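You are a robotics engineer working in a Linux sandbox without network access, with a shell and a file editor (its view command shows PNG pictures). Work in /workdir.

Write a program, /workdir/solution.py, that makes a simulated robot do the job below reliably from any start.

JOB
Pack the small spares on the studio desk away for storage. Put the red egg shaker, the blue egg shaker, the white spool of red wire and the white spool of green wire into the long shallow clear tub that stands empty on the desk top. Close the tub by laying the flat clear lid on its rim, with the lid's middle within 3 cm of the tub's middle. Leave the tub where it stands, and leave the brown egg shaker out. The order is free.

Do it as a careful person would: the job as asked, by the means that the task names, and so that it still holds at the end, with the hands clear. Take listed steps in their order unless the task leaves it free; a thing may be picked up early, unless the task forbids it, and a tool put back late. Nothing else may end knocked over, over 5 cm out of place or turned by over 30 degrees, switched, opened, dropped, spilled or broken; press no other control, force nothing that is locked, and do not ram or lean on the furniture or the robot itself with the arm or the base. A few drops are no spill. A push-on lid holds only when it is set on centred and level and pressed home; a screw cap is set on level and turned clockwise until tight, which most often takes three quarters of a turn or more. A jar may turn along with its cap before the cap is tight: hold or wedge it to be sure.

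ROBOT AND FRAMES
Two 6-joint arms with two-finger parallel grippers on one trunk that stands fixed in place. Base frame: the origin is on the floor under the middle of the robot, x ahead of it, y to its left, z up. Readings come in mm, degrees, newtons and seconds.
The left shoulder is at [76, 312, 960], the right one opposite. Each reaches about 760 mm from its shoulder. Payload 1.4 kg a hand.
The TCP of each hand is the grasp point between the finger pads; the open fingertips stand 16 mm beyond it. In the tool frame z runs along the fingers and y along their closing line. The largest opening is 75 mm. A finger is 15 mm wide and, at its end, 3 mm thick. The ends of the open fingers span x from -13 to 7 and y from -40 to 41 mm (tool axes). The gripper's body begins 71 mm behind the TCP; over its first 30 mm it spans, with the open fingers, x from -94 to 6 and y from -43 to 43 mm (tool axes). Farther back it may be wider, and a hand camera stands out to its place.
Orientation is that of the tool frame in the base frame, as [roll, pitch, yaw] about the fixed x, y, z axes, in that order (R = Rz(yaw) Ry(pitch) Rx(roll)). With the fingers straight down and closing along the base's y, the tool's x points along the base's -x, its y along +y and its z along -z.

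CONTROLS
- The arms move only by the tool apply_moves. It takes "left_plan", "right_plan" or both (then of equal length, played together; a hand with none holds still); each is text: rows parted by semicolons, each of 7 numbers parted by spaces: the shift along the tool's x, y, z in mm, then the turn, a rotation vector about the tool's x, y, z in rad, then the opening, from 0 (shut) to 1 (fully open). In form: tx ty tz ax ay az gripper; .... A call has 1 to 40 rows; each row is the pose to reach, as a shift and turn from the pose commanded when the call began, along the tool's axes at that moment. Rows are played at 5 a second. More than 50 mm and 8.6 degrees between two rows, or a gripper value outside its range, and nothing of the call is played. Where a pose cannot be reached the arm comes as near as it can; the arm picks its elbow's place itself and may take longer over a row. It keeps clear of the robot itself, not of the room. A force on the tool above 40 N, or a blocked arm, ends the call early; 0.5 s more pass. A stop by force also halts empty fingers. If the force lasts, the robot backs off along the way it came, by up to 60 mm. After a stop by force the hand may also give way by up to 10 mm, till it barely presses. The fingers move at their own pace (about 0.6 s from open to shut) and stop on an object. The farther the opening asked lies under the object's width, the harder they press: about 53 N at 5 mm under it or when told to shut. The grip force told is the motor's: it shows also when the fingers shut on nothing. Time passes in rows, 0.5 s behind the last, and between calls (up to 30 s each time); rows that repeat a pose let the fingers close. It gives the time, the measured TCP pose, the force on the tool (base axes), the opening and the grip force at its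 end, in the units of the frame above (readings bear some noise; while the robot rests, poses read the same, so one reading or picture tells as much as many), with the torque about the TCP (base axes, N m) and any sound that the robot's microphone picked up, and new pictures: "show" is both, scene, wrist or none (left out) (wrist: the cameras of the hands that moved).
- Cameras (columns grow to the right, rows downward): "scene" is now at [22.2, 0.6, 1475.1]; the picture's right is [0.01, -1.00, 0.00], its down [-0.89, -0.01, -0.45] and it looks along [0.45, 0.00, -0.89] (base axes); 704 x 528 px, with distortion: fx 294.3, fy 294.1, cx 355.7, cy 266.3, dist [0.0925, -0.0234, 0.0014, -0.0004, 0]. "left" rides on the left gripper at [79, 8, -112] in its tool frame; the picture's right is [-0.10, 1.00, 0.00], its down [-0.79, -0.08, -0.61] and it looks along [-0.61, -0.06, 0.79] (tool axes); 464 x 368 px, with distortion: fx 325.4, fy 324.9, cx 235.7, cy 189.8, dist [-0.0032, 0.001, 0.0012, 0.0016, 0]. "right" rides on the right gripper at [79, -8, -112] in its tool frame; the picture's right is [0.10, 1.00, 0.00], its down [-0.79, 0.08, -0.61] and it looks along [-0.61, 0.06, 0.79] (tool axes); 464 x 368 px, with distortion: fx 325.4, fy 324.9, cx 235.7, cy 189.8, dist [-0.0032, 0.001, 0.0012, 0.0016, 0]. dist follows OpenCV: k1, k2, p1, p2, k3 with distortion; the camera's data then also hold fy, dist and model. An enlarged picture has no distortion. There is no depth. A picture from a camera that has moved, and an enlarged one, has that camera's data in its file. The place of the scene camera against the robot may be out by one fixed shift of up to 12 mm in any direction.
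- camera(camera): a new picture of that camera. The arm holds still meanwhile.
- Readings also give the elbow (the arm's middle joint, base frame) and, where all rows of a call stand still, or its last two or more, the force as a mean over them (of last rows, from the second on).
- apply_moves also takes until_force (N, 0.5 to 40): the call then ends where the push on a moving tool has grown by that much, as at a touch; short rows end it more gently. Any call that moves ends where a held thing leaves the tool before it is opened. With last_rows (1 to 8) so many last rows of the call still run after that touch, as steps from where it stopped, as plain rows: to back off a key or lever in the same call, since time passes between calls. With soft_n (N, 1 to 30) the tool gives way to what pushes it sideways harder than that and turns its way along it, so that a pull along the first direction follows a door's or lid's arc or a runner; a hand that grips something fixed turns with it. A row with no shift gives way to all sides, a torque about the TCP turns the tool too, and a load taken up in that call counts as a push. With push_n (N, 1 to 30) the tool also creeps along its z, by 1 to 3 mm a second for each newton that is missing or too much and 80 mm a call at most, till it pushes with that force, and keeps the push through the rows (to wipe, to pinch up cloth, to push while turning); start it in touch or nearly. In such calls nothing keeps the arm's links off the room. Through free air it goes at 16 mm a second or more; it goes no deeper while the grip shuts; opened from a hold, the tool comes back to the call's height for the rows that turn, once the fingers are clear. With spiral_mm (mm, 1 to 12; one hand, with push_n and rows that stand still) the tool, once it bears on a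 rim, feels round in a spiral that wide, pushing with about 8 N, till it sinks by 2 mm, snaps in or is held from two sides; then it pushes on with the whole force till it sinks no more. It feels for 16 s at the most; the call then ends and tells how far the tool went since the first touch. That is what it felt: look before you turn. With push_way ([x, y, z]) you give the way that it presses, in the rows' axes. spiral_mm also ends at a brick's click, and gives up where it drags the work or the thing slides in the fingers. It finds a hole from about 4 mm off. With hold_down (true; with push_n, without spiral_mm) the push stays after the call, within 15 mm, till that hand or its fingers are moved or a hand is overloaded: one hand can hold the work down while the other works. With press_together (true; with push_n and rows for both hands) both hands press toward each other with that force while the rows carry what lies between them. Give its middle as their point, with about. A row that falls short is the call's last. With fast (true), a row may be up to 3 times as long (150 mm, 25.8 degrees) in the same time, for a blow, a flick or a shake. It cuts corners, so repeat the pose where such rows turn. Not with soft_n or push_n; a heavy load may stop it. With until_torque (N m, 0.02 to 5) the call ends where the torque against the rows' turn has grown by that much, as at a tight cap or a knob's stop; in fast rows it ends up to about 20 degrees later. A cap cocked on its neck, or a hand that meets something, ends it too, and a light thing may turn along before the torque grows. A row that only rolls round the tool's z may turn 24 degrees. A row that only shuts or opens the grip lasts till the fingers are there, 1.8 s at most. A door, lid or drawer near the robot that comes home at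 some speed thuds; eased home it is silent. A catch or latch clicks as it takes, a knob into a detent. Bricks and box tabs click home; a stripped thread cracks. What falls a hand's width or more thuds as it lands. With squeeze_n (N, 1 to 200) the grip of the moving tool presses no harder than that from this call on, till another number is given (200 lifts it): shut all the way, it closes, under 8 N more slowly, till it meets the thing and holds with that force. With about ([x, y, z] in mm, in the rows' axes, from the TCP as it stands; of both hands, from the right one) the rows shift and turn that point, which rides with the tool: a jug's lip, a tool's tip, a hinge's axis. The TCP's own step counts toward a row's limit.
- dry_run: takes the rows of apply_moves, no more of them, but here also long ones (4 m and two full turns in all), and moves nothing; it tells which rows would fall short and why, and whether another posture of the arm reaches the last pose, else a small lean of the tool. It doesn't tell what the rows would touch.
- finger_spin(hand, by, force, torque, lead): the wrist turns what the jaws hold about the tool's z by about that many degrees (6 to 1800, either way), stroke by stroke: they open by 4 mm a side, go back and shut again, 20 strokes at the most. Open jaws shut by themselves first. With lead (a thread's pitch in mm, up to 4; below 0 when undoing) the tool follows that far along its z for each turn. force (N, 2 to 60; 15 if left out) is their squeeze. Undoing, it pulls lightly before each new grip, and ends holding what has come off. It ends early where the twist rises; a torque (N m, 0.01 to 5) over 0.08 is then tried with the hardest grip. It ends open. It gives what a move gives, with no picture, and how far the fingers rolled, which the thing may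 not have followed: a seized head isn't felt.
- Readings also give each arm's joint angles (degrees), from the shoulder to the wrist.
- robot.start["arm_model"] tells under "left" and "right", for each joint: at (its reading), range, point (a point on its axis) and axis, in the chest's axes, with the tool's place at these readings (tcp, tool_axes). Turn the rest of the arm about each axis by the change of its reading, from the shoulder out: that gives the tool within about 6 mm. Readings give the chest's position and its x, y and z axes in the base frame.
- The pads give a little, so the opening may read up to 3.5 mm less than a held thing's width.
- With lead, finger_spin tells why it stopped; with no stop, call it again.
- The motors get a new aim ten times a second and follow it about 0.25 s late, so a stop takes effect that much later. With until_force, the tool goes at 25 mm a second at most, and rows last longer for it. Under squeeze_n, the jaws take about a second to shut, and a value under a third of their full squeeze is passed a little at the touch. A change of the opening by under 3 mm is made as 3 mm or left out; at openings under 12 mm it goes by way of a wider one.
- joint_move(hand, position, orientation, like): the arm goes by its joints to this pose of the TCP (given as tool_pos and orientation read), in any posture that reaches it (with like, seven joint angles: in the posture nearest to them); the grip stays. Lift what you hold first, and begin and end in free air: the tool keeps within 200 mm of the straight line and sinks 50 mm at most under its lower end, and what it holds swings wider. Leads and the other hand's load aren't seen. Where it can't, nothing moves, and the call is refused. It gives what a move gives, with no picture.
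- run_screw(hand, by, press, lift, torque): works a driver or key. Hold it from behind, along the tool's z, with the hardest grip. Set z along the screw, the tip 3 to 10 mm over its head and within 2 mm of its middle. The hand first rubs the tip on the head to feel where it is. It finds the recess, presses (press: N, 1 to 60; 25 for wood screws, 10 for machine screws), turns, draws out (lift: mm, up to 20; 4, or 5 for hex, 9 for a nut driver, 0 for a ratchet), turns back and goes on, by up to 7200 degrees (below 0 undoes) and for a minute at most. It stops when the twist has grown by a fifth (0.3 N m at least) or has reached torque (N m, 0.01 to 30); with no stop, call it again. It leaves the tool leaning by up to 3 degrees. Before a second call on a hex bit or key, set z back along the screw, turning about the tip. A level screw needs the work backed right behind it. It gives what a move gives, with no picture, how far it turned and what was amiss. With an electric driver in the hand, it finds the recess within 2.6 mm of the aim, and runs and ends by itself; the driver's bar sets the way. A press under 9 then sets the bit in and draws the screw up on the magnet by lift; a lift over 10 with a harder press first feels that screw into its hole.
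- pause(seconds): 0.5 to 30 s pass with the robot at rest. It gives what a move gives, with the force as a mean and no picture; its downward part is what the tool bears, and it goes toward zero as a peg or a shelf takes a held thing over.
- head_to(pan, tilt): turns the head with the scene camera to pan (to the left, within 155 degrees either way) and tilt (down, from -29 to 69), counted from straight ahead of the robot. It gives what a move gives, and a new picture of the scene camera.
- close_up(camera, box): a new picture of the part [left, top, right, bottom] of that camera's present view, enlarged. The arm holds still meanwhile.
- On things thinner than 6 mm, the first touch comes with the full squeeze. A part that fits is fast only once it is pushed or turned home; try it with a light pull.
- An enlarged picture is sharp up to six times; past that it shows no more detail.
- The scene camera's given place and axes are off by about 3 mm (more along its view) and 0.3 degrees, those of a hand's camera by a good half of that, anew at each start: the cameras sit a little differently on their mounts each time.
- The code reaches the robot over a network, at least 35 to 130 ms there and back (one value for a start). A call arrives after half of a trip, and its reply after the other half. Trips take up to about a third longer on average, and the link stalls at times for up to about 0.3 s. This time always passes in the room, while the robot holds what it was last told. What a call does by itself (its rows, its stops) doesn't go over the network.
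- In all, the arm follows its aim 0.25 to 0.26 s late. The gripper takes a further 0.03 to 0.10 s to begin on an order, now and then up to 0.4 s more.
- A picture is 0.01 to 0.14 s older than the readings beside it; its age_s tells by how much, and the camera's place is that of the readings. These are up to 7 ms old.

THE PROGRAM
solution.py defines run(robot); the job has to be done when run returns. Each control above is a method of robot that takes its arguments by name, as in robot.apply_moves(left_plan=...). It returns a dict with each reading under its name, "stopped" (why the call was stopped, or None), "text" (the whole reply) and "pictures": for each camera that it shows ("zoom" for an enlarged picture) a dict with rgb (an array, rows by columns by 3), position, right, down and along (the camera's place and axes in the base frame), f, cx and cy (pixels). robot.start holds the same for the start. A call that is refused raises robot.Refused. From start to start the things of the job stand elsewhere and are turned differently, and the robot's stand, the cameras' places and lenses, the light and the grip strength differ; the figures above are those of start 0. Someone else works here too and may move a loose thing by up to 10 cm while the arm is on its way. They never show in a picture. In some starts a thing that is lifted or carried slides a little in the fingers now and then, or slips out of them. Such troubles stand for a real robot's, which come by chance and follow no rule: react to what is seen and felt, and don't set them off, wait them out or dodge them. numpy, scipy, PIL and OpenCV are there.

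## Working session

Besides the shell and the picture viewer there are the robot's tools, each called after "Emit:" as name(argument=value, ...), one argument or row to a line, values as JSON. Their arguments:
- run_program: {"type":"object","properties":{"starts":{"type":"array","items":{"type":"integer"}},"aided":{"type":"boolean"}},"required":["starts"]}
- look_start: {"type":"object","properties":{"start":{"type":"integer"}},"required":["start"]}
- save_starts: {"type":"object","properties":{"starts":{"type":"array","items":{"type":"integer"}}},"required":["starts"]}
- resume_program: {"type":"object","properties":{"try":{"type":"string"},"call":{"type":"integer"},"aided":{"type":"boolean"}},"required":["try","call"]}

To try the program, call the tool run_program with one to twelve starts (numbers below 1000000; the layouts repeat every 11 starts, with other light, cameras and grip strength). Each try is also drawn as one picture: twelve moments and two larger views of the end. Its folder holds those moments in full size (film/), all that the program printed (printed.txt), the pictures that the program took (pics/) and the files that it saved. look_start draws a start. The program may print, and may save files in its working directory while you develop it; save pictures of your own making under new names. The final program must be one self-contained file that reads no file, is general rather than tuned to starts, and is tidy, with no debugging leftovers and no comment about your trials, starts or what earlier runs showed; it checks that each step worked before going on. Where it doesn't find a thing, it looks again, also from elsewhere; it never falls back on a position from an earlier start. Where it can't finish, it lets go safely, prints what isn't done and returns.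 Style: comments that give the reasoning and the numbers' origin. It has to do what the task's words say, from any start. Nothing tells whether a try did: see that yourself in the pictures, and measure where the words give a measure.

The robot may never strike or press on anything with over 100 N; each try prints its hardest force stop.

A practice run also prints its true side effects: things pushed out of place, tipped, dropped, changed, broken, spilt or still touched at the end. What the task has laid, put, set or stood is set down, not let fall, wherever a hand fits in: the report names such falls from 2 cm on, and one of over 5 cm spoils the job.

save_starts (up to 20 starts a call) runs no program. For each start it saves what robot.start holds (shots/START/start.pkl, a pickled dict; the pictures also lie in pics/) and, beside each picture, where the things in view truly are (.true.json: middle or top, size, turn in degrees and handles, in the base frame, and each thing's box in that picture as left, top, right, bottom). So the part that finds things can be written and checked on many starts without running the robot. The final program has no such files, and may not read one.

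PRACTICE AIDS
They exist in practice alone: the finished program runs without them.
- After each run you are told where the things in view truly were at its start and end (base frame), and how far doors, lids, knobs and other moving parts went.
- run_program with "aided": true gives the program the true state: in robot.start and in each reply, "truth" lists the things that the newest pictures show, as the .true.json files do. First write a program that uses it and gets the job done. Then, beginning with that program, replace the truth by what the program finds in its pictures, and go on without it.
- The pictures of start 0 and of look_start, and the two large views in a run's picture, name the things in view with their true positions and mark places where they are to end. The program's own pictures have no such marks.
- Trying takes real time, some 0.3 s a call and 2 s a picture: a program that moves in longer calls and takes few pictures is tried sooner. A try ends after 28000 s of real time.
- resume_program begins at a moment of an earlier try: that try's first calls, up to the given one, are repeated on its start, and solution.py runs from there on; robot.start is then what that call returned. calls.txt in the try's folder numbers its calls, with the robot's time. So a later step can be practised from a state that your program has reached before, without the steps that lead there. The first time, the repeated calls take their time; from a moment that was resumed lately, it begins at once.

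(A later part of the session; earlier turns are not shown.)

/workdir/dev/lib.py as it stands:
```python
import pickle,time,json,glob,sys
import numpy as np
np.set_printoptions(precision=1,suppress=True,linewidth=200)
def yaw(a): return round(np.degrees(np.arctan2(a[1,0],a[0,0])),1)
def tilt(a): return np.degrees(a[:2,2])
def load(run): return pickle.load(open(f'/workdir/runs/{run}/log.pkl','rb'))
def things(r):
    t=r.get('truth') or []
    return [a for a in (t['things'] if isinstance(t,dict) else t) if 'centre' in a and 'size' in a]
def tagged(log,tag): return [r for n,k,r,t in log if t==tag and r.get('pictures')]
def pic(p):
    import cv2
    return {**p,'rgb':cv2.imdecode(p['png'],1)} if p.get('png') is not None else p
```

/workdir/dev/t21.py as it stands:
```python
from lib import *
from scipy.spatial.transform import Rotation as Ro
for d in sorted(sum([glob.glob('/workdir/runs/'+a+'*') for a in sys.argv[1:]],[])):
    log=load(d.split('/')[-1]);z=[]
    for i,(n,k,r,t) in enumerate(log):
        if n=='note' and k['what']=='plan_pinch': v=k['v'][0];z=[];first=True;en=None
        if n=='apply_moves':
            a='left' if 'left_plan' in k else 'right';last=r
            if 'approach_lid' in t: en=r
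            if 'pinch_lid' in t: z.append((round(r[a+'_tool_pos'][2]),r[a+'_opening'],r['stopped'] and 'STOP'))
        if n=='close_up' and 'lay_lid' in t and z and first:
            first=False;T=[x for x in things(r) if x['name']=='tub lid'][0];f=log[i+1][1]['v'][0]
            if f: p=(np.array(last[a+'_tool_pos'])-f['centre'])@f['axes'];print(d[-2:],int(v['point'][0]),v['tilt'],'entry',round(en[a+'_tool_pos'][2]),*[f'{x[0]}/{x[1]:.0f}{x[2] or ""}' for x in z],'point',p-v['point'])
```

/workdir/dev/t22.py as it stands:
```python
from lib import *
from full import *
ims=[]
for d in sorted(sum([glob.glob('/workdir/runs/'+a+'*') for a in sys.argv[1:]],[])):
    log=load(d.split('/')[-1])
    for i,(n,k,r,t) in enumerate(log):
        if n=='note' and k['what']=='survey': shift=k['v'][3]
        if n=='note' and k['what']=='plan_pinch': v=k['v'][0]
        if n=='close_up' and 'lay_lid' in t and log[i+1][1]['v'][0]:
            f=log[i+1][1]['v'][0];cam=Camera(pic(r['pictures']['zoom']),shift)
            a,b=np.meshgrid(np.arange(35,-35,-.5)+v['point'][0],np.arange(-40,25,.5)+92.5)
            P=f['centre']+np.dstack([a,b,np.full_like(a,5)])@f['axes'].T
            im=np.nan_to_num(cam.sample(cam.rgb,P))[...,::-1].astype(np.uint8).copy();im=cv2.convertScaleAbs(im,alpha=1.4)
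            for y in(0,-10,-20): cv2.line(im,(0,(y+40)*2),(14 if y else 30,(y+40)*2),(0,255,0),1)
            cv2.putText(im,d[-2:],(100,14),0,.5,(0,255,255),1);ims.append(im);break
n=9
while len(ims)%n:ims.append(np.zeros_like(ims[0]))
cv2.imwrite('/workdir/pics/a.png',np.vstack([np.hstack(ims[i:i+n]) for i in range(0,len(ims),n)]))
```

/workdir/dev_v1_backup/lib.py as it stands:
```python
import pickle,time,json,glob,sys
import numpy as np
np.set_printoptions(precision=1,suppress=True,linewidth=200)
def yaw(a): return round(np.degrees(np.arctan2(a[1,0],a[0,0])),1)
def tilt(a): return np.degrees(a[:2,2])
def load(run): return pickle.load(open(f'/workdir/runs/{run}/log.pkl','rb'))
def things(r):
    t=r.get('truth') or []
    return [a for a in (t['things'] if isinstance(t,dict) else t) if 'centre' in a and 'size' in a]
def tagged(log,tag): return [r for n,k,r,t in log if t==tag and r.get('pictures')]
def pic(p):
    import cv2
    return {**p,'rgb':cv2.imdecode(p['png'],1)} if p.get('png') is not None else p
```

Emit:
run_program(
  starts=[88,89,90,91,92,93,94,95,96,97,98],
  aided=true,
)

```text
start 88: the program ran to its end; ended at 364 s after 193 calls; force stops 0; side effects: none; picture: runs/024_start88/film.png
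truly, at the start (base frame, mm): wire spool middle [456.0, 379.0, 835.0], turned 134.0 degrees; clear tub top [530.0, 50.0, 823.0], turned 0.0 degrees; egg shaker middle [559.0, 335.0, 848.0], turned 56.0 degrees; egg shaker middle [488.0, -178.0, 848.0], turned -135.0 degrees; wire spool middle [596.0, -216.0, 835.0], turned 10.0 degrees; tub lid middle [510.0, -370.0, 873.0], turned -90.0 degrees; clear tub middle [530.0, 50.0, 857.0], turned 0.0 degrees; fuse box middle [510.0, -370.0, 845.0], turned -90.0 degrees; white note key middle [479.0, 537.0, 610.0], slid to -0.0 (shut 0.0, open 9.0); white note key middle [479.0, 561.0, 610.0], slid to -0.0 (shut 0.0, open 9.0); white note key middle [487.0, 512.0, 610.0], slid to -0.0 (shut 0.0, open 9.0); white note key middle [487.0, 492.0, 610.0], slid to -0.0 (shut 0.0, open 9.0); white note key middle [479.0, 467.0, 610.0], slid to -0.0 (shut 0.0, open 9.0); step thirteen pad button middle [338.0, -420.0, 587.0], slid to -0.0 (shut 0.0, open 3.0); white note key middle [487.0, 586.0, 610.0], slid to -0.0 (shut 0.0, open 9.0); white note key middle [479.0, -262.0, 610.0], slid to -0.0 (shut 0.0, open 9.0)
truly, at the end (base frame, mm): wire spool middle [531.0, 60.0, 839.0], turned 115.0 degrees; clear tub top [530.0, 50.0, 823.0], turned 0.0 degrees; egg shaker middle [528.0, 144.0, 852.0], turned -27.0 degrees; egg shaker middle [483.0, -46.0, 852.0], turned -49.0 degrees; wire spool middle [545.0, -40.0, 839.0], turned 28.0 degrees; tub lid middle [528.0, 49.0, 898.0], turned 0.0 degrees; clear tub middle [530.0, 50.0, 857.0], turned 0.0 degrees; guitar pick middle [380.0, -639.0, 821.0], turned -90.0 degrees; copper tumbler middle [440.0, -675.0, 888.0], turned -90.0 degrees; fuse box middle [510.0, -370.0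, 845.0], turned -90.0 degrees
truly, parts that move: white note key slides from 0 (shut) to 9 (open) mm: -0 at the start, -0 to -0 on the way, -0 at the end; step thirteen pad button slides from 0 (shut) to 3 (open) mm: -0 at the start, -0 to -0 on the way, -0 at the end; step nine pad button slides from 0 (shut) to 3 (open) mm: -0 at the start, -0 to -0 on the way, -0 at the end; step five pad button slides from 0 (shut) to 3 (open) mm: -0 at the start, -0 to -0 on the way, -0 at the end; step fourteen pad button slides from 0 (shut) to 3 (open) mm: -0 at the start, -0 to -0 on the way, -0 at the end; filter box mid knob turns from 0 (shut) to 270 (open) degrees: 135 at the start, 135 to 135 on the way, 135 at the end; filter box high knob turns from 0 (shut) to 270 (open) degrees: 135 at the start, 135 to 135 on the way, 135 at the end; filter box low knob turns from 0 (shut) to 270 (open) degrees: 135 at the start, 135 to 135 on the way, 135 at the end
Trying again: the red spool is not where it was seen.
The lid lies 2 mm from the tub's middle, turned by 0.4 degrees.

start 89: the program ran to its end; ended at 400 s after 193 calls; force stops 0; side effects: none; picture: runs/024_start89/film.png
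truly, at the start (base frame, mm): wire spool middle [531.0, 291.0, 835.0], turned 102.0 degrees; clear tub top [577.0, 28.0, 823.0], turned 2.0 degrees; egg shaker middle [546.0, 377.0, 848.0], turned -26.0 degrees; egg shaker middle [544.0, -238.0, 848.0], turned -175.0 degrees; wire spool middle [620.0, -205.0, 835.0], turned 29.0 degrees; tub lid middle [560.0, -370.0, 873.0], turned -90.0 degrees; clear tub middle [577.0, 28.0, 857.0], turned 2.0 degrees; fuse box middle [560.0, -370.0, 845.0], turned -90.0 degrees; step thirteen pad button middle [388.0, -420.0, 587.0], slid to -0.0 (shut 0.0, open 3.0); white note key middle [529.0, 537.0, 610.0], slid to -0.0 (shut 0.0, open 9.0); white note key middle [529.0, 561.0, 610.0], slid to -0.0 (shut 0.0, open 9.0); white note key middle [529.0, 467.0, 610.0], slid to -0.0 (shut 0.0, open 9.0); white note key middle [537.0, 512.0, 610.0], slid to -0.0 (shut 0.0, open 9.0); white note key middle [537.0, 492.0, 610.0], slid to -0.0 (shut 0.0, open 9.0); step nine pad button middle [432.0, -420.0, 587.0], slid to -0.0 (shut 0.0, open 3.0); white note key middle [537.0, 586.0, 610.0], slid to -0.0 (shut 0.0, open 9.0)
truly, at the end (base frame, mm): wire spool middle [544.0, 108.0, 839.0], turned -173.0 degrees; clear tub top [577.0, 28.0, 823.0], turned 2.0 degrees; egg shaker middle [603.0, 131.0, 852.0], turned -39.0 degrees; egg shaker middle [597.0, -70.0, 852.0], turned 92.0 degrees; wire spool middle [568.0, 19.0, 839.0], turned 11.0 degrees; tub lid middle [577.0, 26.0, 898.0], turned 2.0 degrees; clear tub middle [577.0, 28.0, 857.0], turned 2.0 degrees; guitar pick middle [430.0, -639.0, 821.0], turned -90.0 degrees; copper tumbler middle [490.0, -675.0, 888.0], turned -90.0 degrees
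truly, parts that move: step thirteen pad button slides from 0 (shut) to 3 (open) mm: -0 at the start, -0 to -0 on the way, -0 at the end; white note key slides from 0 (shut) to 9 (open) mm: -0 at the start, -0 to -0 on the way, -0 at the end; step nine pad button slides from 0 (shut) to 3 (open) mm: -0 at the start, -0 to -0 on the way, -0 at the end; step fourteen pad button slides from 0 (shut) to 3 (open) mm: -0 at the start, -0 to -0 on the way, -0 at the end; step five pad button slides from 0 (shut) to 3 (open) mm: -0 at the start, -0 to -0 on the way, -0 at the end; step ten pad button slides from 0 (shut) to 3 (open) mm: -0 at the start, -0 to -0 on the way, -0 at the end; filter box high knob turns from 0 (shut) to 270 (open) degrees: 135 at the start, 135 to 135 on the way, 135 at the end; filter box mid knob turns from 0 (shut) to 270 (open) degrees: 135 at the start, 135 to 135 on the way, 135 at the end
The lid lies 1 mm from the tub's middle, turned by -0.1 degrees.

start 90: the program ran to its end; ended at 421 s after 220 calls; force stops 0; side effects: none; picture: runs/024_start90/film.png
truly, at the start (base frame, mm): wire spool middle [524.0, 351.0, 835.0], turned -123.0 degrees; clear tub top [530.0, 50.0, 823.0], turned 0.0 degrees; egg shaker middle [541.0, 445.0, 848.0], turned -176.0 degrees; egg shaker middle [461.0, -218.0, 848.0], turned -163.0 degrees; wire spool middle [555.0, -187.0, 835.0], turned 93.0 degrees; tub lid middle [510.0, -370.0, 873.0], turned -90.0 degrees; clear tub middle [530.0, 50.0, 857.0], turned 0.0 degrees; fuse box middle [510.0, -370.0, 845.0], turned -90.0 degrees; white note key middle [479.0, 537.0, 610.0], slid to -0.0 (shut 0.0, open 9.0); white note key middle [479.0, 561.0, 610.0], slid to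 -0.0 (shut 0.0, open 9.0); white note key middle [487.0, 512.0, 610.0], slid to -0.0 (shut 0.0, open 9.0); white note key middle [487.0, 492.0, 610.0], slid to -0.0 (shut 0.0, open 9.0); step thirteen pad button middle [338.0, -420.0, 587.0], slid to -0.0 (shut 0.0, open 3.0); white note key middle [479.0, 467.0, 610.0], slid to -0.0 (shut 0.0, open 9.0); white note key middle [487.0, 586.0, 610.0], slid to -0.0 (shut 0.0, open 9.0); white note key middle [487.0, 606.0, 610.0], slid to -0.0 (shut 0.0, open 9.0)
truly, at the end (base frame, mm): wire spool middle [528.0, 162.0, 839.0], turned -129.0 degrees; clear tub top [530.0, 50.0, 823.0], turned 0.0 degrees; egg shaker middle [526.0, 103.0, 852.0], turned 84.0 degrees; egg shaker middle [531.0, 19.0, 852.0], turned 124.0 degrees; wire spool middle [530.0, -52.0, 839.0], turned -96.0 degrees; tub lid middle [528.0, 48.0, 898.0], turned 0.0 degrees; clear tub middle [530.0, 50.0, 857.0], turned 0.0 degrees; guitar pick middle [380.0, -639.0, 821.0], turned -90.0 degrees; copper tumbler middle [440.0, -675.0, 888.0], turned -90.0 degrees; fuse box middle [510.0, -370.0, 845.0], turned -90.0 degrees
truly, parts that move: white note key slides from 0 (shut) to 9 (open) mm: -0 at the start, -0 to -0 on the way, -0 at the end; step thirteen pad button slides from 0 (shut) to 3 (open) mm: -0 at the start, -0 to -0 on the way, -0 at the end; step nine pad button slides from 0 (shut) to 3 (open) mm: -0 at the start, -0 to -0 on the way, -0 at the end; step fourteen pad button slides from 0 (shut) to 3 (open) mm: -0 at the start, -0 to -0 on the way, -0 at the end; step five pad button slides from 0 (shut) to 3 (open) mm: -0 at the start, -0 to -0 on the way, -0 at the end; black note key slides from 0 (shut) to 9 (open) mm: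 -0 at the start, -0 to -0 on the way, -0 at the end; filter box high knob turns from 0 (shut) to 270 (open) degrees: 135 at the start, 135 to 135 on the way, 135 at the end; filter box mid knob turns from 0 (shut) to 270 (open) degrees: 135 at the start, 135 to 135 on the way, 135 at the end
Trying again: the right arm was stopped in row 6 (right hand): the held thing left the tool; the commanded pose is now the measured one.
The lid lies 3 mm from the tub's middle, turned by -0.4 degrees.

start 91: the program ran to its end; ended at 379 s after 189 calls; force stops 0; side effects: none; picture: runs/024_start91/film.png
truly, at the start (base frame, mm): wire spool middle [532.0, 232.0, 835.0], turned -67.0 degrees; clear tub top [594.0, -9.0, 823.0], turned -2.0 degrees; egg shaker middle [628.0, 337.0, 848.0], turned 90.0 degrees; egg shaker middle [546.0, -242.0, 848.0], turned -151.0 degrees; wire spool middle [657.0, -262.0, 835.0], turned -3.0 degrees; tub lid middle [560.0, -420.0, 873.0], turned -90.0 degrees; clear tub middle [594.0, -9.0, 857.0], turned -2.0 degrees; fuse box middle [560.0, -420.0, 845.0], turned -90.0 degrees; white note key middle [529.0, 323.0, 610.0], slid to -0.0 (shut 0.0, open 9.0); white note key middle [537.0, 298.0, 610.0], slid to -0.0 (shut 0.0, open 9.0); controller d key middle [529.0, 252.0, 610.0], slid to -0.0 (shut 0.0, open 9.0); white note key middle [529.0, 346.0, 610.0], slid to -0.0 (shut 0.0, open 9.0); controller c key middle [537.0, 278.0, 610.0], slid to -0.0 (shut 0.0, open 9.0); controller e key middle [537.0, 227.0, 610.0], slid to -0.0 (shut 0.0, open 9.0); white note key middle [537.0, 372.0, 610.0], slid to -0.0 (shut 0.0, open 9.0); black note key middle [571.0, 311.0, 617.0], slid to -0.0 (shut 0.0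, open 9.0)
truly, at the end (base frame, mm): wire spool middle [591.0, 7.0, 839.0], turned -2.0 degrees; clear tub top [594.0, -9.0, 823.0], turned -2.0 degrees; egg shaker middle [596.0, 96.0, 852.0], turned 95.0 degrees; egg shaker middle [548.0, -102.0, 852.0], turned -75.0 degrees; wire spool middle [612.0, -87.0, 839.0], turned 9.0 degrees; tub lid middle [596.0, -9.0, 898.0], turned -1.0 degrees; clear tub middle [594.0, -9.0, 857.0], turned -2.0 degrees; guitar pick middle [430.0, -689.0, 821.0], turned -90.0 degrees; copper tumbler middle [490.0, -725.0, 888.0], turned -90.0 degrees
truly, parts that move: white note key slides from 0 (shut) to 9 (open) mm: -0 at the start, -0 to -0 on the way, -0 at the end; controller d key slides from 0 (shut) to 9 (open) mm: -0 at the start, -0 to -0 on the way, -0 at the end; controller c key slides from 0 (shut) to 9 (open) mm: -0 at the start, -0 to -0 on the way, -0 at the end; controller e key slides from 0 (shut) to 9 (open) mm: -0 at the start, -0 to -0 on the way, -0 at the end; black note key slides from 0 (shut) to 9 (open) mm: -0 at the start, -0 to -0 on the way, -0 at the end; step thirteen pad button slides from 0 (shut) to 3 (open) mm: -0 at the start, -0 to -0 on the way, -0 at the end; step nine pad button slides from 0 (shut) to 3 (open) mm: -0 at the start, -0 to -0 on the way, -0 at the end; filter box high knob turns from 0 (shut) to 270 (open) degrees: 135 at the start, 135 to 135 on the way, 135 at the end
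The lid lies 3 mm from the tub's middle, turned by 0.8 degrees.

start 92: the program ran to its end; ended at 432 s after 211 calls; force stops 0; side effects: none; picture: runs/024_start92/film.png
truly, at the start (base frame, mm): wire spool middle [552.0, 271.0, 835.0], turned -32.0 degrees; clear tub top [580.0, 50.0, 823.0], turned 0.0 degrees; egg shaker middle [532.0, 383.0, 848.0], turned -108.0 degrees; egg shaker middle [555.0, -220.0, 848.0], turned 34.0 degrees; wire spool middle [645.0, -214.0, 835.0], turned 64.0 degrees; tub lid middle [560.0, -370.0, 873.0], turned -90.0 degrees; clear tub middle [580.0, 50.0, 857.0], turned 0.0 degrees; fuse box middle [560.0, -370.0, 845.0], turned -90.0 degrees; controller d key middle [529.0, 302.0, 610.0], slid to -0.0 (shut 0.0, open 9.0); controller c key middle [537.0, 328.0, 610.0], slid to -0.0 (shut 0.0, open 9.0); controller e key middle [537.0, 277.0, 610.0], slid to -0.0 (shut 0.0, open 9.0); white note key middle [537.0, 348.0, 610.0], slid to -0.0 (shut 0.0, open 9.0); controller f key middle [537.0, 257.0, 610.0], slid to -0.0 (shut 0.0, open 9.0); white note key middle [529.0, 373.0, 610.0], slid to -0.0 (shut 0.0, open 9.0); controller g key middle [529.0, 232.0, 610.0], slid to -0.0 (shut 0.0, open 9.0); black note key middle [571.0, 314.0, 617.0], slid to -0.0 (shut 0.0, open 9.0)
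truly, at the end (base frame, mm): wire spool middle [600.0, 153.0, 839.0], turned 64.0 degrees; clear tub top [580.0, 50.0, 823.0], turned 0.0 degrees; egg shaker middle [538.0, 145.0, 852.0], turned -121.0 degrees; egg shaker middle [566.0, -55.0, 852.0], turned -57.0 degrees; wire spool middle [584.0, 25.0, 839.0], turned 88.0 degrees; tub lid middle [578.0, 50.0, 898.0], turned 0.0 degrees; clear tub middle [580.0, 50.0, 857.0], turned 0.0 degrees; guitar pick middle [430.0, -639.0, 821.0], turned -90.0 degrees; copper tumbler middle [490.0, -675.0, 888.0], turned -90.0 degrees
truly, parts that move: controller d key slides from 0 (shut) to 9 (open) mm: -0 at the start, -0 to -0 on the way, -0 at the end; controller c key slides from 0 (shut) to 9 (open) mm: -0 at the start, -0 to -0 on the way, -0 at the end; controller e key slides from 0 (shut) to 9 (open) mm: -0 at the start, -0 to -0 on the way, -0 at the end; white note key slides from 0 (shut) to 9 (open) mm: -0 at the start, -0 to -0 on the way, -0 at the end; controller f key slides from 0 (shut) to 9 (open) mm: -0 at the start, -0 to -0 on the way, -0 at the end; controller g key slides from 0 (shut) to 9 (open) mm: -0 at the start, -0 to -0 on the way, -0 at the end; black note key slides from 0 (shut) to 9 (open) mm: -0 at the start, -0 to -0 on the way, -0 at the end; step thirteen pad button slides from 0 (shut) to 3 (open) mm: -0 at the start, -0 to -0 on the way, -0 at the end
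The lid lies 2 mm from the tub's middle, turned by 0.3 degrees.

start 93: the program ran to its end; ended at 385 s after 204 calls; force stops 0; side effects: none; picture: runs/024_start93/film.png
truly, at the start (base frame, mm): wire spool middle [539.0, 328.0, 835.0], turned -129.0 degrees; clear tub top [542.0, 27.0, 823.0], turned 2.0 degrees; egg shaker middle [669.0, 342.0, 848.0], turned 110.0 degrees; egg shaker middle [490.0, -236.0, 848.0], turned -70.0 degrees; wire spool middle [602.0, -221.0, 835.0], turned 32.0 degrees; tub lid middle [560.0, -420.0, 873.0], turned -90.0 degrees; clear tub middle [542.0, 27.0, 857.0], turned 2.0 degrees; fuse box middle [560.0, -420.0, 845.0], turned -90.0 degrees; white note key middle [529.0, 511.0, 610.0], slid to -0.0 (shut 0.0, open 9.0); white note key middle [529.0, 487.0, 610.0], slid to -0.0 (shut 0.0, open 9.0); white note key middle [537.0, 536.0, 610.0], slid to -0.0 (shut 0.0, open 9.0); white note key middle [529.0, 581.0, 610.0], slid to -0.0 (shut 0.0, open 9.0); white note key middle [537.0, 556.0, 610.0], slid to -0.0 (shut 0.0, open 9.0); white note key middle [537.0, 462.0, 610.0], slid to -0.0 (shut 0.0, open 9.0); white note key middle [537.0, 607.0, 610.0], slid to -0.0 (shut 0.0, open 9.0); white note key middle [537.0, 442.0, 610.0], slid to -0.0 (shut 0.0, open 9.0)
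truly, at the end (base frame, mm): wire spool middle [509.0, 59.0, 839.0], turned 132.0 degrees; clear tub top [542.0, 27.0, 823.0], turned 2.0 degrees; egg shaker middle [538.0, -10.0, 852.0], turned 27.0 degrees; egg shaker middle [535.0, -82.0, 852.0], turned 6.0 degrees; wire spool middle [553.0, 131.0, 839.0], turned 86.0 degrees; tub lid middle [542.0, 27.0, 898.0], turned 1.0 degrees; clear tub middle [542.0, 27.0, 857.0], turned 2.0 degrees; guitar pick middle [430.0, -689.0, 821.0], turned -90.0 degrees; copper tumbler middle [490.0, -725.0, 888.0], turned -90.0 degrees
truly, parts that move: white note key slides from 0 (shut) to 9 (open) mm: -0 at the start, -0 to -0 on the way, -0 at the end; step thirteen pad button slides from 0 (shut) to 3 (open) mm: -0 at the start, -0 to -0 on the way, -0 at the end; step nine pad button slides from 0 (shut) to 3 (open) mm: -0 at the start, -0 to -0 on the way, -0 at the end; black note key slides from 0 (shut) to 9 (open) mm: -0 at the start, -0 to -0 on the way, -0 at the end; filter box mid knob turns from 0 (shut) to 270 (open) degrees: 135 at the start, 135 to 135 on the way, 135 at the end; filter box high knob turns from 0 (shut) to 270 (open) degrees: 135 at the start, 135 to 135 on the way, 135 at the end; filter box low knob turns from 0 (shut) to 270 (open) degrees: 135 at the start, 135 to 135 on the way, 135 at the end; controller e key slides from 0 (shut) to 9 (open) mm: -0 at the start, -0 to -0 on the way, -0 at the end
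Trying again: the red spool is not where it was seen.
The lid lies 1 mm from the tub's middle, turned by -0.8 degrees.

start 94: the program ran to its end; ended at 343 s after 184 calls; force stops 0; side effects: none; picture: runs/024_start94/film.png
truly, at the start (base frame, mm): wire spool middle [446.0, 316.0, 835.0], turned 173.0 degrees; clear tub top [530.0, 50.0, 823.0], turned 0.0 degrees; egg shaker middle [518.0, 287.0, 848.0], turned -176.0 degrees; egg shaker middle [438.0, -204.0, 848.0], turned -84.0 degrees; wire spool middle [596.0, -192.0, 835.0], turned -40.0 degrees; tub lid middle [510.0, -370.0, 873.0], turned -90.0 degrees; clear tub middle [530.0, 50.0, 857.0], turned 0.0 degrees; fuse box middle [510.0, -370.0, 845.0], turned -90.0 degrees; controller d key middle [479.0, 302.0, 610.0], slid to -0.0 (shut 0.0, open 9.0); controller e key middle [487.0, 277.0, 610.0], slid to -0.0 (shut 0.0, open 9.0); controller c key middle [487.0, 328.0, 610.0], slid to -0.0 (shut 0.0, open 9.0); controller f key middle [487.0, 257.0, 610.0], slid to -0.0 (shut 0.0, open 9.0); white note key middle [487.0, 348.0, 610.0], slid to -0.0 (shut 0.0, open 9.0); black note key middle [521.0, 291.0, 617.0], slid to -0.0 (shut 0.0, open 9.0); black note key middle [521.0, 314.0, 617.0], slid to -0.0 (shut 0.0, open 9.0); controller g key middle [479.0, 232.0, 610.0], slid to -0.0 (shut 0.0, open 9.0)
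truly, at the end (base frame, mm): wire spool middle [512.0, 25.0, 839.0], turned -179.0 degrees; clear tub top [530.0, 50.0, 823.0], turned 0.0 degrees; egg shaker middle [527.0, 166.0, 852.0], turned 19.0 degrees; egg shaker middle [550.0, 83.0, 852.0], turned -1.0 degrees; wire spool middle [531.0, -52.0, 839.0], turned -14.0 degrees; tub lid middle [530.0, 48.0, 898.0], turned 1.0 degrees; clear tub middle [530.0, 50.0, 857.0], turned 0.0 degrees; guitar pick middle [380.0, -639.0, 821.0], turned -90.0 degrees; copper tumbler middle [440.0, -675.0, 888.0], turned -90.0 degrees; fuse box middle [510.0, -370.0, 845.0], turned -90.0 degrees
truly, parts that move: controller d key slides from 0 (shut) to 9 (open) mm: -0 at the start, -0 to -0 on the way, -0 at the end; controller e key slides from 0 (shut) to 9 (open) mm: -0 at the start, -0 to -0 on the way, -0 at the end; controller c key slides from 0 (shut) to 9 (open) mm: -0 at the start, -0 to -0 on the way, -0 at the end; controller f key slides from 0 (shut) to 9 (open) mm: -0 at the start, -0 to -0 on the way, -0 at the end; white note key slides from 0 (shut) to 9 (open) mm: -0 at the start, -0 to -0 on the way, -0 at the end; black note key slides from 0 (shut) to 9 (open) mm: -0 at the start, -0 to -0 on the way, -0 at the end; controller g key slides from 0 (shut) to 9 (open) mm: -0 at the start, -0 to -0 on the way, -0 at the end; step thirteen pad button slides from 0 (shut) to 3 (open) mm: -0 at the start, -0 to -0 on the way, -0 at the end
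The lid lies 2 mm from the tub's middle, turned by 1.2 degrees.

start 95: the program ran to its end; ended at 405 s after 204 calls; force stops 0; side effects: none; picture: runs/024_start95/film.png
truly, at the start (base frame, mm): wire spool middle [475.0, 377.0, 835.0], turned -176.0 degrees; clear tub top [530.0, 0.0, 823.0], turned 0.0 degrees; egg shaker middle [596.0, 319.0, 848.0], turned 169.0 degrees; egg shaker middle [502.0, -253.0, 848.0], turned 105.0 degrees; wire spool middle [576.0, -277.0, 835.0], turned 104.0 degrees; tub lid middle [510.0, -420.0, 873.0], turned -90.0 degrees; clear tub middle [530.0, 0.0, 857.0], turned 0.0 degrees; fuse box middle [510.0, -420.0, 845.0], turned -90.0 degrees; white note key middle [479.0, 511.0, 610.0], slid to -0.0 (shut 0.0, open 9.0); white note key middle [479.0, 487.0, 610.0], slid to -0.0 (shut 0.0, open 9.0); white note key middle [487.0, 536.0, 610.0], slid to -0.0 (shut 0.0, open 9.0); white note key middle [487.0, 556.0, 610.0], slid to -0.0 (shut 0.0, open 9.0); white note key middle [479.0, 581.0, 610.0], slid to -0.0 (shut 0.0, open 9.0); white note key middle [487.0, 462.0, 610.0], slid to -0.0 (shut 0.0, open 9.0); white note key middle [487.0, 442.0, 610.0], slid to -0.0 (shut 0.0, open 9.0); black note key middle [521.0, 523.0, 617.0], slid to -0.0 (shut 0.0, open 9.0)
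truly, at the end (base frame, mm): wire spool middle [516.0, 38.0, 839.0], turned 172.0 degrees; clear tub top [530.0, 0.0, 823.0], turned 0.0 degrees; egg shaker middle [536.0, 117.0, 852.0], turned 86.0 degrees; egg shaker middle [517.0, -122.0, 852.0], turned -170.0 degrees; wire spool middle [519.0, -54.0, 839.0], turned -91.0 degrees; tub lid middle [530.0, -1.0, 898.0], turned -1.0 degrees; clear tub middle [530.0, 0.0, 857.0], turned 0.0 degrees; guitar pick middle [380.0, -689.0, 821.0], turned -90.0 degrees; copper tumbler middle [440.0, -725.0, 888.0], turned -90.0 degrees; fuse box middle [510.0, -420.0, 845.0], turned -90.0 degrees
truly, parts that move: white note key slides from 0 (shut) to 9 (open) mm: -0 at the start, -0 to -0 on the way, -0 at the end; black note key slides from 0 (shut) to 9 (open) mm: -0 at the start, -0 to -0 on the way, -0 at the end; step thirteen pad button slides from 0 (shut) to 3 (open) mm: -0 at the start, -0 to -0 on the way, -0 at the end; filter box low knob turns from 0 (shut) to 270 (open) degrees: 135 at the start, 135 to 135 on the way, 135 at the end; filter box mid knob turns from 0 (shut) to 270 (open) degrees: 135 at the start, 135 to 135 on the way, 135 at the end; filter box high knob turns from 0 (shut) to 270 (open) degrees: 135 at the start, 135 to 135 on the way, 135 at the end; transport save button slides from 0 (shut) to 3 (open) mm: -0 at the start, -0 to -0 on the way, -0 at the end; backup dock copy button slides from 0 (shut) to 3 (open) mm: -0 at the start, -0 to -0 on the way, -0 at the end
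Trying again: the green spool is not where it was seen.
The lid lies 1 mm from the tub's middle, turned by -0.6 degrees.

start 96: the program ran to its end; ended at 402 s after 194 calls; force stops 0; side effects: none; picture: runs/024_start96/film.png
truly, at the start (base frame, mm): wire spool middle [530.0, 355.0, 835.0], turned -177.0 degrees; clear tub top [536.0, 31.0, 823.0], turned -178.0 degrees; egg shaker middle [595.0, 303.0, 848.0], turned -93.0 degrees; egg shaker middle [504.0, -285.0, 848.0], turned -102.0 degrees; wire spool middle [584.0, -272.0, 835.0], turned -173.0 degrees; tub lid middle [510.0, -420.0, 873.0], turned -90.0 degrees; clear tub middle [536.0, 31.0, 857.0], turned -178.0 degrees; fuse box middle [510.0, -420.0, 845.0], turned -90.0 degrees; white note key middle [479.0, 511.0, 610.0], slid to -0.0 (shut 0.0, open 9.0); white note key middle [479.0, 487.0, 610.0], slid to -0.0 (shut 0.0, open 9.0); white note key middle [487.0, 536.0, 610.0], slid to -0.0 (shut 0.0, open 9.0); white note key middle [487.0, 462.0, 610.0], slid to -0.0 (shut 0.0, open 9.0); white note key middle [487.0, 556.0, 610.0], slid to -0.0 (shut 0.0, open 9.0); white note key middle [479.0, 581.0, 610.0], slid to -0.0 (shut 0.0, open 9.0); white note key middle [487.0, 442.0, 610.0], slid to -0.0 (shut 0.0, open 9.0); white note key middle [479.0, 417.0, 610.0], slid to -0.0 (shut 0.0, open 9.0)
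truly, at the end (base frame, mm): wire spool middle [523.0, 86.0, 839.0], turned -146.0 degrees; clear tub top [536.0, 31.0, 823.0], turned -178.0 degrees; egg shaker middle [530.0, 156.0, 852.0], turned -174.0 degrees; egg shaker middle [534.0, -67.0, 852.0], turned -107.0 degrees; wire spool middle [533.0, 0.0, 839.0], turned -74.0 degrees; tub lid middle [534.0, 29.0, 898.0], turned 1.0 degrees; clear tub middle [536.0, 31.0, 857.0], turned -178.0 degrees; guitar pick middle [380.0, -689.0, 821.0], turned -90.0 degrees; copper tumbler middle [440.0, -725.0, 888.0], turned -90.0 degrees; fuse box middle [510.0, -420.0, 845.0], turned -90.0 degrees
truly, parts that move: white note key slides from 0 (shut) to 9 (open) mm: -0 at the start, -0 to -0 on the way, -0 at the end; black note key slides from 0 (shut) to 9 (open) mm: -0 at the start, -0 to -0 on the way, -0 at the end; step thirteen pad button slides from 0 (shut) to 3 (open) mm: -0 at the start, -0 to -0 on the way, -0 at the end; filter box low knob turns from 0 (shut) to 270 (open) degrees: 135 at the start, 135 to 135 on the way, 135 at the end; filter box mid knob turns from 0 (shut) to 270 (open) degrees: 135 at the start, 135 to 135 on the way, 135 at the end; filter box high knob turns from 0 (shut) to 270 (open) degrees: 135 at the start, 135 to 135 on the way, 135 at the end; transport save button slides from 0 (shut) to 3 (open) mm: -0 at the start, -0 to -0 on the way, -0 at the end; transport mix fader slides from 0 (shut) to 80 (open) mm: 40 at the start, 40 to 40 on the way, 40 at the end
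Trying again: the green spool is not where it was seen.
The lid lies 2 mm from the tub's middle, turned by -0.6 degrees.

start 97: the program ran to its end; ended at 386 s after 189 calls; force stops 0; side effects: none; picture: runs/024_start97/film.png
truly, at the start (base frame, mm): wire spool middle [549.0, 352.0, 835.0], turned -161.0 degrees; clear tub top [590.0, 76.0, 823.0], turned 7.0 degrees; egg shaker middle [663.0, 308.0, 848.0], turned 40.0 degrees; egg shaker middle [526.0, -276.0, 848.0], turned -76.0 degrees; wire spool middle [616.0, -262.0, 835.0], turned 128.0 degrees; tub lid middle [560.0, -420.0, 873.0], turned -90.0 degrees; clear tub middle [590.0, 76.0, 857.0], turned 7.0 degrees; fuse box middle [560.0, -420.0, 845.0], turned -90.0 degrees; white note key middle [529.0, 511.0, 610.0], slid to -0.0 (shut 0.0, open 9.0); white note key middle [529.0, 487.0, 610.0], slid to -0.0 (shut 0.0, open 9.0); white note key middle [537.0, 536.0, 610.0], slid to -0.0 (shut 0.0, open 9.0); white note key middle [529.0, 581.0, 610.0], slid to -0.0 (shut 0.0, open 9.0); white note key middle [537.0, 556.0, 610.0], slid to -0.0 (shut 0.0, open 9.0); white note key middle [537.0, 462.0, 610.0], slid to -0.0 (shut 0.0, open 9.0); white note key middle [537.0, 442.0, 610.0], slid to -0.0 (shut 0.0, open 9.0); white note key middle [529.0, 417.0, 610.0], slid to -0.0 (shut 0.0, open 9.0)
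truly, at the end (base frame, mm): wire spool middle [544.0, 165.0, 839.0], turned -164.0 degrees; egg shaker middle [628.0, 107.0, 845.0], turned 74.0 degrees; egg shaker middle [619.0, -31.0, 852.0], turned -1.0 degrees; wire spool middle [599.0, 40.0, 839.0], turned -179.0 degrees; tub lid middle [589.0, 72.0, 898.0], turned 7.0 degrees; clear tub middle [590.0, 76.0, 857.0], turned 7.0 degrees; guitar pick middle [430.0, -689.0, 821.0], turned -90.0 degrees; copper tumbler middle [490.0, -725.0, 888.0], turned -90.0 degrees
truly, parts that move: white note key slides from 0 (shut) to 9 (open) mm: -0 at the start, -0 to -0 on the way, -0 at the end; step thirteen pad button slides from 0 (shut) to 3 (open) mm: -0 at the start, -0 to -0 on the way, -0 at the end; step nine pad button slides from 0 (shut) to 3 (open) mm: -0 at the start, -0 to -0 on the way, -0 at the end; black note key slides from 0 (shut) to 9 (open) mm: -0 at the start, -0 to -0 on the way, -0 at the end; filter box mid knob turns from 0 (shut) to 270 (open) degrees: 135 at the start, 135 to 135 on the way, 135 at the end; filter box low knob turns from 0 (shut) to 270 (open) degrees: 135 at the start, 135 to 135 on the way, 135 at the end; filter box high knob turns from 0 (shut) to 270 (open) degrees: 135 at the start, 135 to 135 on the way, 135 at the end; transport save button slides from 0 (shut) to 3 (open) mm: -0 at the start, -0 to -0 on the way, -0 at the end
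The lid lies 4 mm from the tub's middle, turned by -0.2 degrees.

start 98: the program ran to its end; ended at 381 s after 178 calls; force stops 0; side effects: none; picture: runs/024_start98/film.png
truly, at the start (base frame, mm): wire spool middle [520.0, 275.0, 835.0], turned 150.0 degrees; clear tub top [505.0, 35.0, 823.0], turned 0.0 degrees; egg shaker middle [634.0, 293.0, 848.0], turned -5.0 degrees; egg shaker middle [462.0, -236.0, 848.0], turned -70.0 degrees; wire spool middle [550.0, -177.0, 835.0], turned 178.0 degrees; tub lid middle [510.0, -370.0, 873.0], turned -90.0 degrees; clear tub middle [505.0, 35.0, 857.0], turned 0.0 degrees; fuse box middle [510.0, -370.0, 845.0], turned -90.0 degrees; controller d key middle [479.0, 302.0, 610.0], slid to -0.0 (shut 0.0, open 9.0); controller c key middle [487.0, 328.0, 610.0], slid to -0.0 (shut 0.0, open 9.0); controller e key middle [487.0, 277.0, 610.0], slid to -0.0 (shut 0.0, open 9.0); white note key middle [487.0, 348.0, 610.0], slid to -0.0 (shut 0.0, open 9.0); controller f key middle [487.0, 257.0, 610.0], slid to -0.0 (shut 0.0, open 9.0); black note key middle [521.0, 314.0, 617.0], slid to -0.0 (shut 0.0, open 9.0); black note key middle [521.0, 291.0, 617.0], slid to -0.0 (shut 0.0, open 9.0); white note key middle [479.0, 373.0, 610.0], slid to -0.0 (shut 0.0, open 9.0)
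truly, at the end (base frame, mm): wire spool middle [507.0, 145.0, 839.0], turned -11.0 degrees; clear tub top [505.0, 35.0, 823.0], turned 0.0 degrees; egg shaker middle [508.0, -16.0, 852.0], turned -66.0 degrees; egg shaker middle [503.0, -84.0, 852.0], turned -73.0 degrees; wire spool middle [513.0, 51.0, 839.0], turned -90.0 degrees; tub lid middle [504.0, 34.0, 898.0], turned -1.0 degrees; clear tub middle [505.0, 35.0, 857.0], turned 0.0 degrees; guitar pick middle [380.0, -639.0, 821.0], turned -90.0 degrees; copper tumbler middle [440.0, -675.0, 888.0], turned -90.0 degrees; fuse box middle [510.0, -370.0, 845.0], turned -90.0 degrees
truly, parts that move: controller d key slides from 0 (shut) to 9 (open) mm: -0 at the start, -0 to -0 on the way, -0 at the end; controller c key slides from 0 (shut) to 9 (open) mm: -0 at the start, -0 to -0 on the way, -0 at the end; controller e key slides from 0 (shut) to 9 (open) mm: -0 at the start, -0 to -0 on the way, -0 at the end; white note key slides from 0 (shut) to 9 (open) mm: -0 at the start, -0 to -0 on the way, -0 at the end; controller f key slides from 0 (shut) to 9 (open) mm: -0 at the start, -0 to -0 on the way, -0 at the end; black note key slides from 0 (shut) to 9 (open) mm: -0 at the start, -0 to -0 on the way, -0 at the end; step thirteen pad button slides from 0 (shut) to 3 (open) mm: -0 at the start, -0 to -0 on the way, -0 at the end; step nine pad button slides from 0 (shut) to 3 (open) mm: -0 at the start, -0 to -0 on the way, -0 at the end
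The lid lies 2 mm from the tub's middle, turned by -0.7 degrees.
```

```bash
cd /workdir/dev; python3 t21.py 024; python3 sm.py 024; python3 t22.py 024
```

```text
88 -70 12 entry 901 907/10 point [ 5.3 -8.7  1.1]
89 -90 12 entry 899 908/10 point [ 6.6 12.1  6.9]
90 -70 12 entry 900 915/9 point [8.6 8.9 8.4]
91 -70 8 entry 901 911/10 point [ 5.1 11.1  0.5]
92 -70 12 entry 901 910/10 point [ 0.8 11.1 -2.8]
93 -110 8 entry 902 908/10 point [-3.6  3.5  4.7]
94 -70 12 entry 895 922/8 point [10.3  3.3  8.7]
95 -70 12 entry 900 905/9 point [16.9 13.  -0.5]
96 -70 8 entry 902 911/10 point [14.9 15.2  8.2]
97 -90 8 entry 898 906/10 point [11.9 15.2  9.4]
98 -110 16 entry 893 913/13 point [10.6  9.9  3.9]
024_start88 F14@101 nosight [19] | er10>10 r27,19 e-4,-2 h0 t1>0 | wl20>20 r36,34 e4,-2 h1 t1>0 | el10>10 r50,23 e-2,7 h0 t3>0 | wr45>30 r12,15 e-4,-2 h7 t15>0 || AGAIN red spool is not where it was seen. lid 2 0.4 degrees. 
024_start89 F15@78 nosight [] | wl15>15 r32,11 e3,5 h2 t3>0 | er25>30 r9,12 e-3,3 h3 t9>0 | el25>25 r50,7 e-6,8 h0 t2>0 | wr35>40 r5,14 e-8,3 h2 t4>0 || lid 1 -0.1 degrees. 
024_start90 F15@176 nosight [] | er25>25 r23,25 e3,-6 h0 t4>0 | wl15>15 r40,17 e-1,6 h1 t3>0 | el15>15 r54,17 e-3,8 h0 t2>0 | STOP@142:stopped in row 6 (right hand): the held thing left the tool; the comma | wr5>20 r28,19 e1,3 h5 t10>0 || AGAIN right arm was stopped in row 6 (right hand): the held thing left the tool; the commanded pose is now the measured one. lid 3 -0.4 degrees. 
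024_start91 F18@176 nosight [] | wl35>35 r37,19 e1,3 h1 t1>0 | er15>15 r26,15 e-3,-2 h0 t1>0 | el40>40 r43,14 e0,2 h0 t1>0 | wr35>30 r11,14 e4,0 h1 t3>0 || lid 3 0.8 degrees. 
024_start92 F17@109 nosight [] | el10>10 r41,19 e-6,0 h0 t1>0 | wl45>35 r24,5 e-3,-3 h5 t12>0 | er25>25 r24,23 e-0,-11 h1 t6>0 | wr45>40 r12,15 e-0,-11 h3 t5>0 || lid 2 0.3 degrees. 
024_start93 F16@38 nosight [54] | er20>20 r31,23 e-4,-3 h1 t1>0 | wl5>15 r24,29 e-9,2 h6 t13>0 | wr45>50 r20,13 e0,-2 h2 t5>0 | el35>35 r45,18 e-4,7 h0 t2>0 || AGAIN red spool is not where it was seen. lid 1 -0.8 degrees. 
024_start94 F14@67 nosight [] | wl20>20 r25,29 e2,4 h3 t5>0 | er40>40 r26,15 e2,4 h0 t1>0 | el15>15 r35,21 e-5,10 h1 t7>0 | wr30>25 r13,18 e1,2 h3 t5>0 || lid 2 1.2 degrees. 
024_start95 F16@105 nosight [93] | wl20>20 r48,33 e-2,5 h1 t1>0 | er10>10 r20,18 e-1,-6 h0 t4>0 | wr25>20 r9,17 e-7,-12 h1 t3>0 | el25>25 r50,17 e3,10 h4 t1>0 || AGAIN green spool is not where it was seen. lid 1 -0.6 degrees. 
024_start96 F15@170 nosight [94] | er20>20 r11,24 e-4,3 h7 t8>0 | wl20>20 r31,29 e7,7 h1 t2>0 | wr45>25 r8,9 e-5,-5 h8 t19>0 | el20>15 r36,11 e-2,2 h1 t7>0 || AGAIN green spool is not where it was seen. lid 2 -0.6 degrees. 
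024_start97 F17@113 nosight [151] | er40>40 r21,7 e-5,-3 h0 t1>0 | wl10>10 r35,11 e-5,7 h1 t1>0 | wr45>45 r17,10 e0,-5 h1 t3>0 | el50>30 r11,14 e23,-6 h2 t22>97 || lid 4 -0.2 degrees. 
024_start98 F15@38 nosight [] | er10>10 r25,19 e1,-2 h0 t0>0 | wl15>15 r36,18 e4,4 h1 t2>0 | wr5>25 r19,22 e8,-0 h12 t19>0 | el35>35 r41,15 e3,8 h0 t1>0 || lid 2 -0.7 degrees. 
```

View /workdir/pics/a.png

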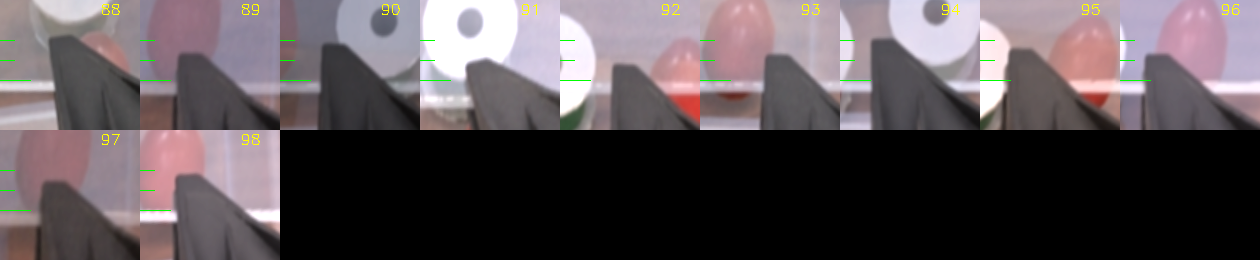

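```bash
cd /workdir/dev; cat an.py | head -40; python3 an.py 023_start75 50 78
```

```text
from lib import *
from scipy.spatial.transform import Rotation
# an.py RUN [first last] : detailed trace
log=load(sys.argv[1]);lo,hi=(int(sys.argv[2]),int(sys.argv[3])) if len(sys.argv)>3 else (0,1e9);arm='left';c=0
for i,(n,k,r,tag) in enumerate(log):
    if n not in('note','start'):c+=1
    if n=='apply_moves': arm='left' if 'left_plan' in k else 'right'
    if not lo<=i<=hi:continue
    tag='/'.join(t for t in tag.split('/') if t not in('play','follow','move','pack_spares','close_tub','g','<lambda>','ls'))
    if n=='note':
        w,v=k['what'],k['v'];v0=v[0]
        if w=='sight': print(i,'   sight',v0 and (v0['middle'],v0['axis']))
        elif w=='find': print(i,'   lid',v0 and (round(v0['share'],2),v0['centre'],yaw(v0['axes']),tilt(v0['axes'])))
        elif w=='survey': print(i,'   survey tub',v0['centre'],round(v0['yaw'],1),'lid',round(v[1]['share'],2),v[1]['centre'],[(t['name'],t['middle'][:2]) for t in v[2]],'shift',v[3])
        elif w=='plan_packing' and v0: p=v0[0];print(i,'   plan',p['thing']['name'],p['arm'],p['pick']['lean'],round(p['pick']['room']),p['place']['lean'],round(p['place']['room']),p['place']['middle'])
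        elif w=='plan_pinch' and v0: print(i,'   pinch',v0['arm'],v0['point'],v0['tilt'])
    elif n=='apply_moves':
        print(i,f'c{c}',tag,f"t{r['t']:.0f}",arm[0],np.array(r[arm+'_tool_pos']),'F',np.array(r[arm+'_force']),'o',r[arm+'_opening'],r['stopped'] or '')
    elif r.get('truth'):
        T=things(r);tcp=np.array(r.get(arm+'_tool_pos',[0,0,0]))
        print(i,f'c{c}',tag,n,' '.join(f"{t['name'].split()[-1][:3]}{np.array(t['centre']).astype(int)}y{t['yaw']:.0f}t{t['tilt']}" for t in T if t['name'] in('tub lid','clear tub','egg shaker','wire spool') and t['centre'][2]<1100 and t['centre'][0]<800).replace('  ',' '))
50 c42 pack/approach/reach t81 l [532.4 352.7 974.4] F [-9.5 -0.6 -3.3] o 75.0 
51 c43 pack/approach/reach t84 l [530.8 351.6 914.3] F [6.9 0.9 0.7] o 75.0 
52 c44 pack/approach/sight/look camera spo[549 352 835]y-161t0 sha[663 308 848]y40t0 sha[602 74 852]y47t0 spo[ 616 -262 835]y128t0 lid[ 560 -420 873]y-90t0 tub[590 76 857]y7t0
53    sight (array([556.1, 351.6, 842.9]), array([0., 0., 1.]))
54 c45 pack/approach/reach t86 l [544.9 350.5 883.8] F [0.5 1.2 0.6] o 75.0 
55 c46 pack/approach/sight/look camera spo[549 352 835]y-161t0 sha[663 308 848]y40t0 sha[602 74 852]y47t0 spo[ 616 -262 835]y128t0 lid[ 560 -420 873]y-90t0 tub[590 76 857]y7t0
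56    sight (array([554.2, 351.3, 841.1]), array([0., 0., 1.]))
57 c47 pack/approach/reach t87 l [547.3 349.9 844.9] F [-10.4   0.6   0.4] o 75.0 
58 c48 pack/approach/sight/look camera spo[549 352 835]y-161t0 sha[663 308 848]y40t0 sha[602 74 852]y47t0 spo[ 616 -262 835]y128t0 lid[ 560 -420 873]y-90t0 tub[590 76 857]y7t0
59    sight (array([551. , 351.8, 838.4]), array([0., 0., 1.]))
60 c49 pack/approach/reach t88 l [544.1 351.3 842.4] F [ 7.4 -0.2  0.5] o 75.0 
61 c50 pack/approach/reach t90 l [546.6 351.  846.8] F [-1.2 -0.7 -1.3] o 75.0 
62 c51 pack/grip t92 l [546.3 351.8 846.9] F [ 0.7  1.2 -0.4] o 54.7 
63 c52 pack/carry_into_tub/rise/reach t94 l [544.7 351.4 881.9] F [-0.1 -0.4 -3.5] o 54.7 
64 c53 pack/carry_into_tub/rise/reach t99 l [553.8 352.9 964.6] F [ 0.6 -0.3 -1.8] o 54.7 
65 c54 pack/carry_into_tub/rise/reach t101 l [562.5 353.9 986.3] F [-12.7  -2.2  -8.5] o 54.7 
66 c55 pack/carry_into_tub/rise/reach t102 l [568.4 353.  970. ] F [ 0.7  0.1 -3.2] o 54.7 
67 c56 pack/carry_into_tub/hover/reach t106 l [535.9 144.9 969.5] F [ 0.  -0.3 -1.9] o 54.7 
68 c57 pack/carry_into_tub/tub_again/close_up close_up spo[536 153 954]y-154t4 sha[663 308 848]y40t0 sha[602 74 852]y47t0 spo[ 616 -262 835]y128t0 lid[ 560 -420 873]y-90t0 tub[590 76 857]y7t0
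69 c58 pack/carry_into_tub/sight/look camera spo[536 153 954]y-154t4 sha[663 308 848]y40t0 sha[602 74 852]y47t0 spo[ 616 -262 835]y128t0 lid[ 560 -420 873]y-90t0 tub[590 76 857]y7t0
70    sight (array([540.8, 144.5, 965.7]), array([-0.1,  0. ,  1. ]))
71 c59 pack/carry_into_tub/lower/reach t109 l [529.6 150.8 882.3] F [ 2.1 -1.4  1.1] o 54.6 
72 c60 pack/carry_into_tub/lower/reach t110 l [536.8 145.9 884.2] F [-7.8  2.7 -4.2] o 54.6 
73 c61 pack/carry_into_tub/lower/reach t112 l [535.7 146.3 860.9] F [10.  -3.   2.8] o 54.6 
74 c62 pack/carry_into_tub/lower/reach t114 l [537.3 147.1 859.9] F [ 5.7 -2.7  2.8] o 54.6 
75 c63 pack/carry_into_tub/lower/reach t115 l [542.9 146.9 857.2] F [ 7.4 -3.   4.6] o 54.6 
76 c64 pack/carry_into_tub/lower t116 l [547.6 144.7 848.6] F [-0.8  0.   3.6] o 54.6 
77 c65 pack/let_go/grip t118 l [547.  144.9 846.4] F [-3.7  1.1  0.9] o 68.6 
78 c66 pack/let_go/reach t120 l [552.  143.  889.9] F [-13.2   5.5  -2.8] o 68.6 
```

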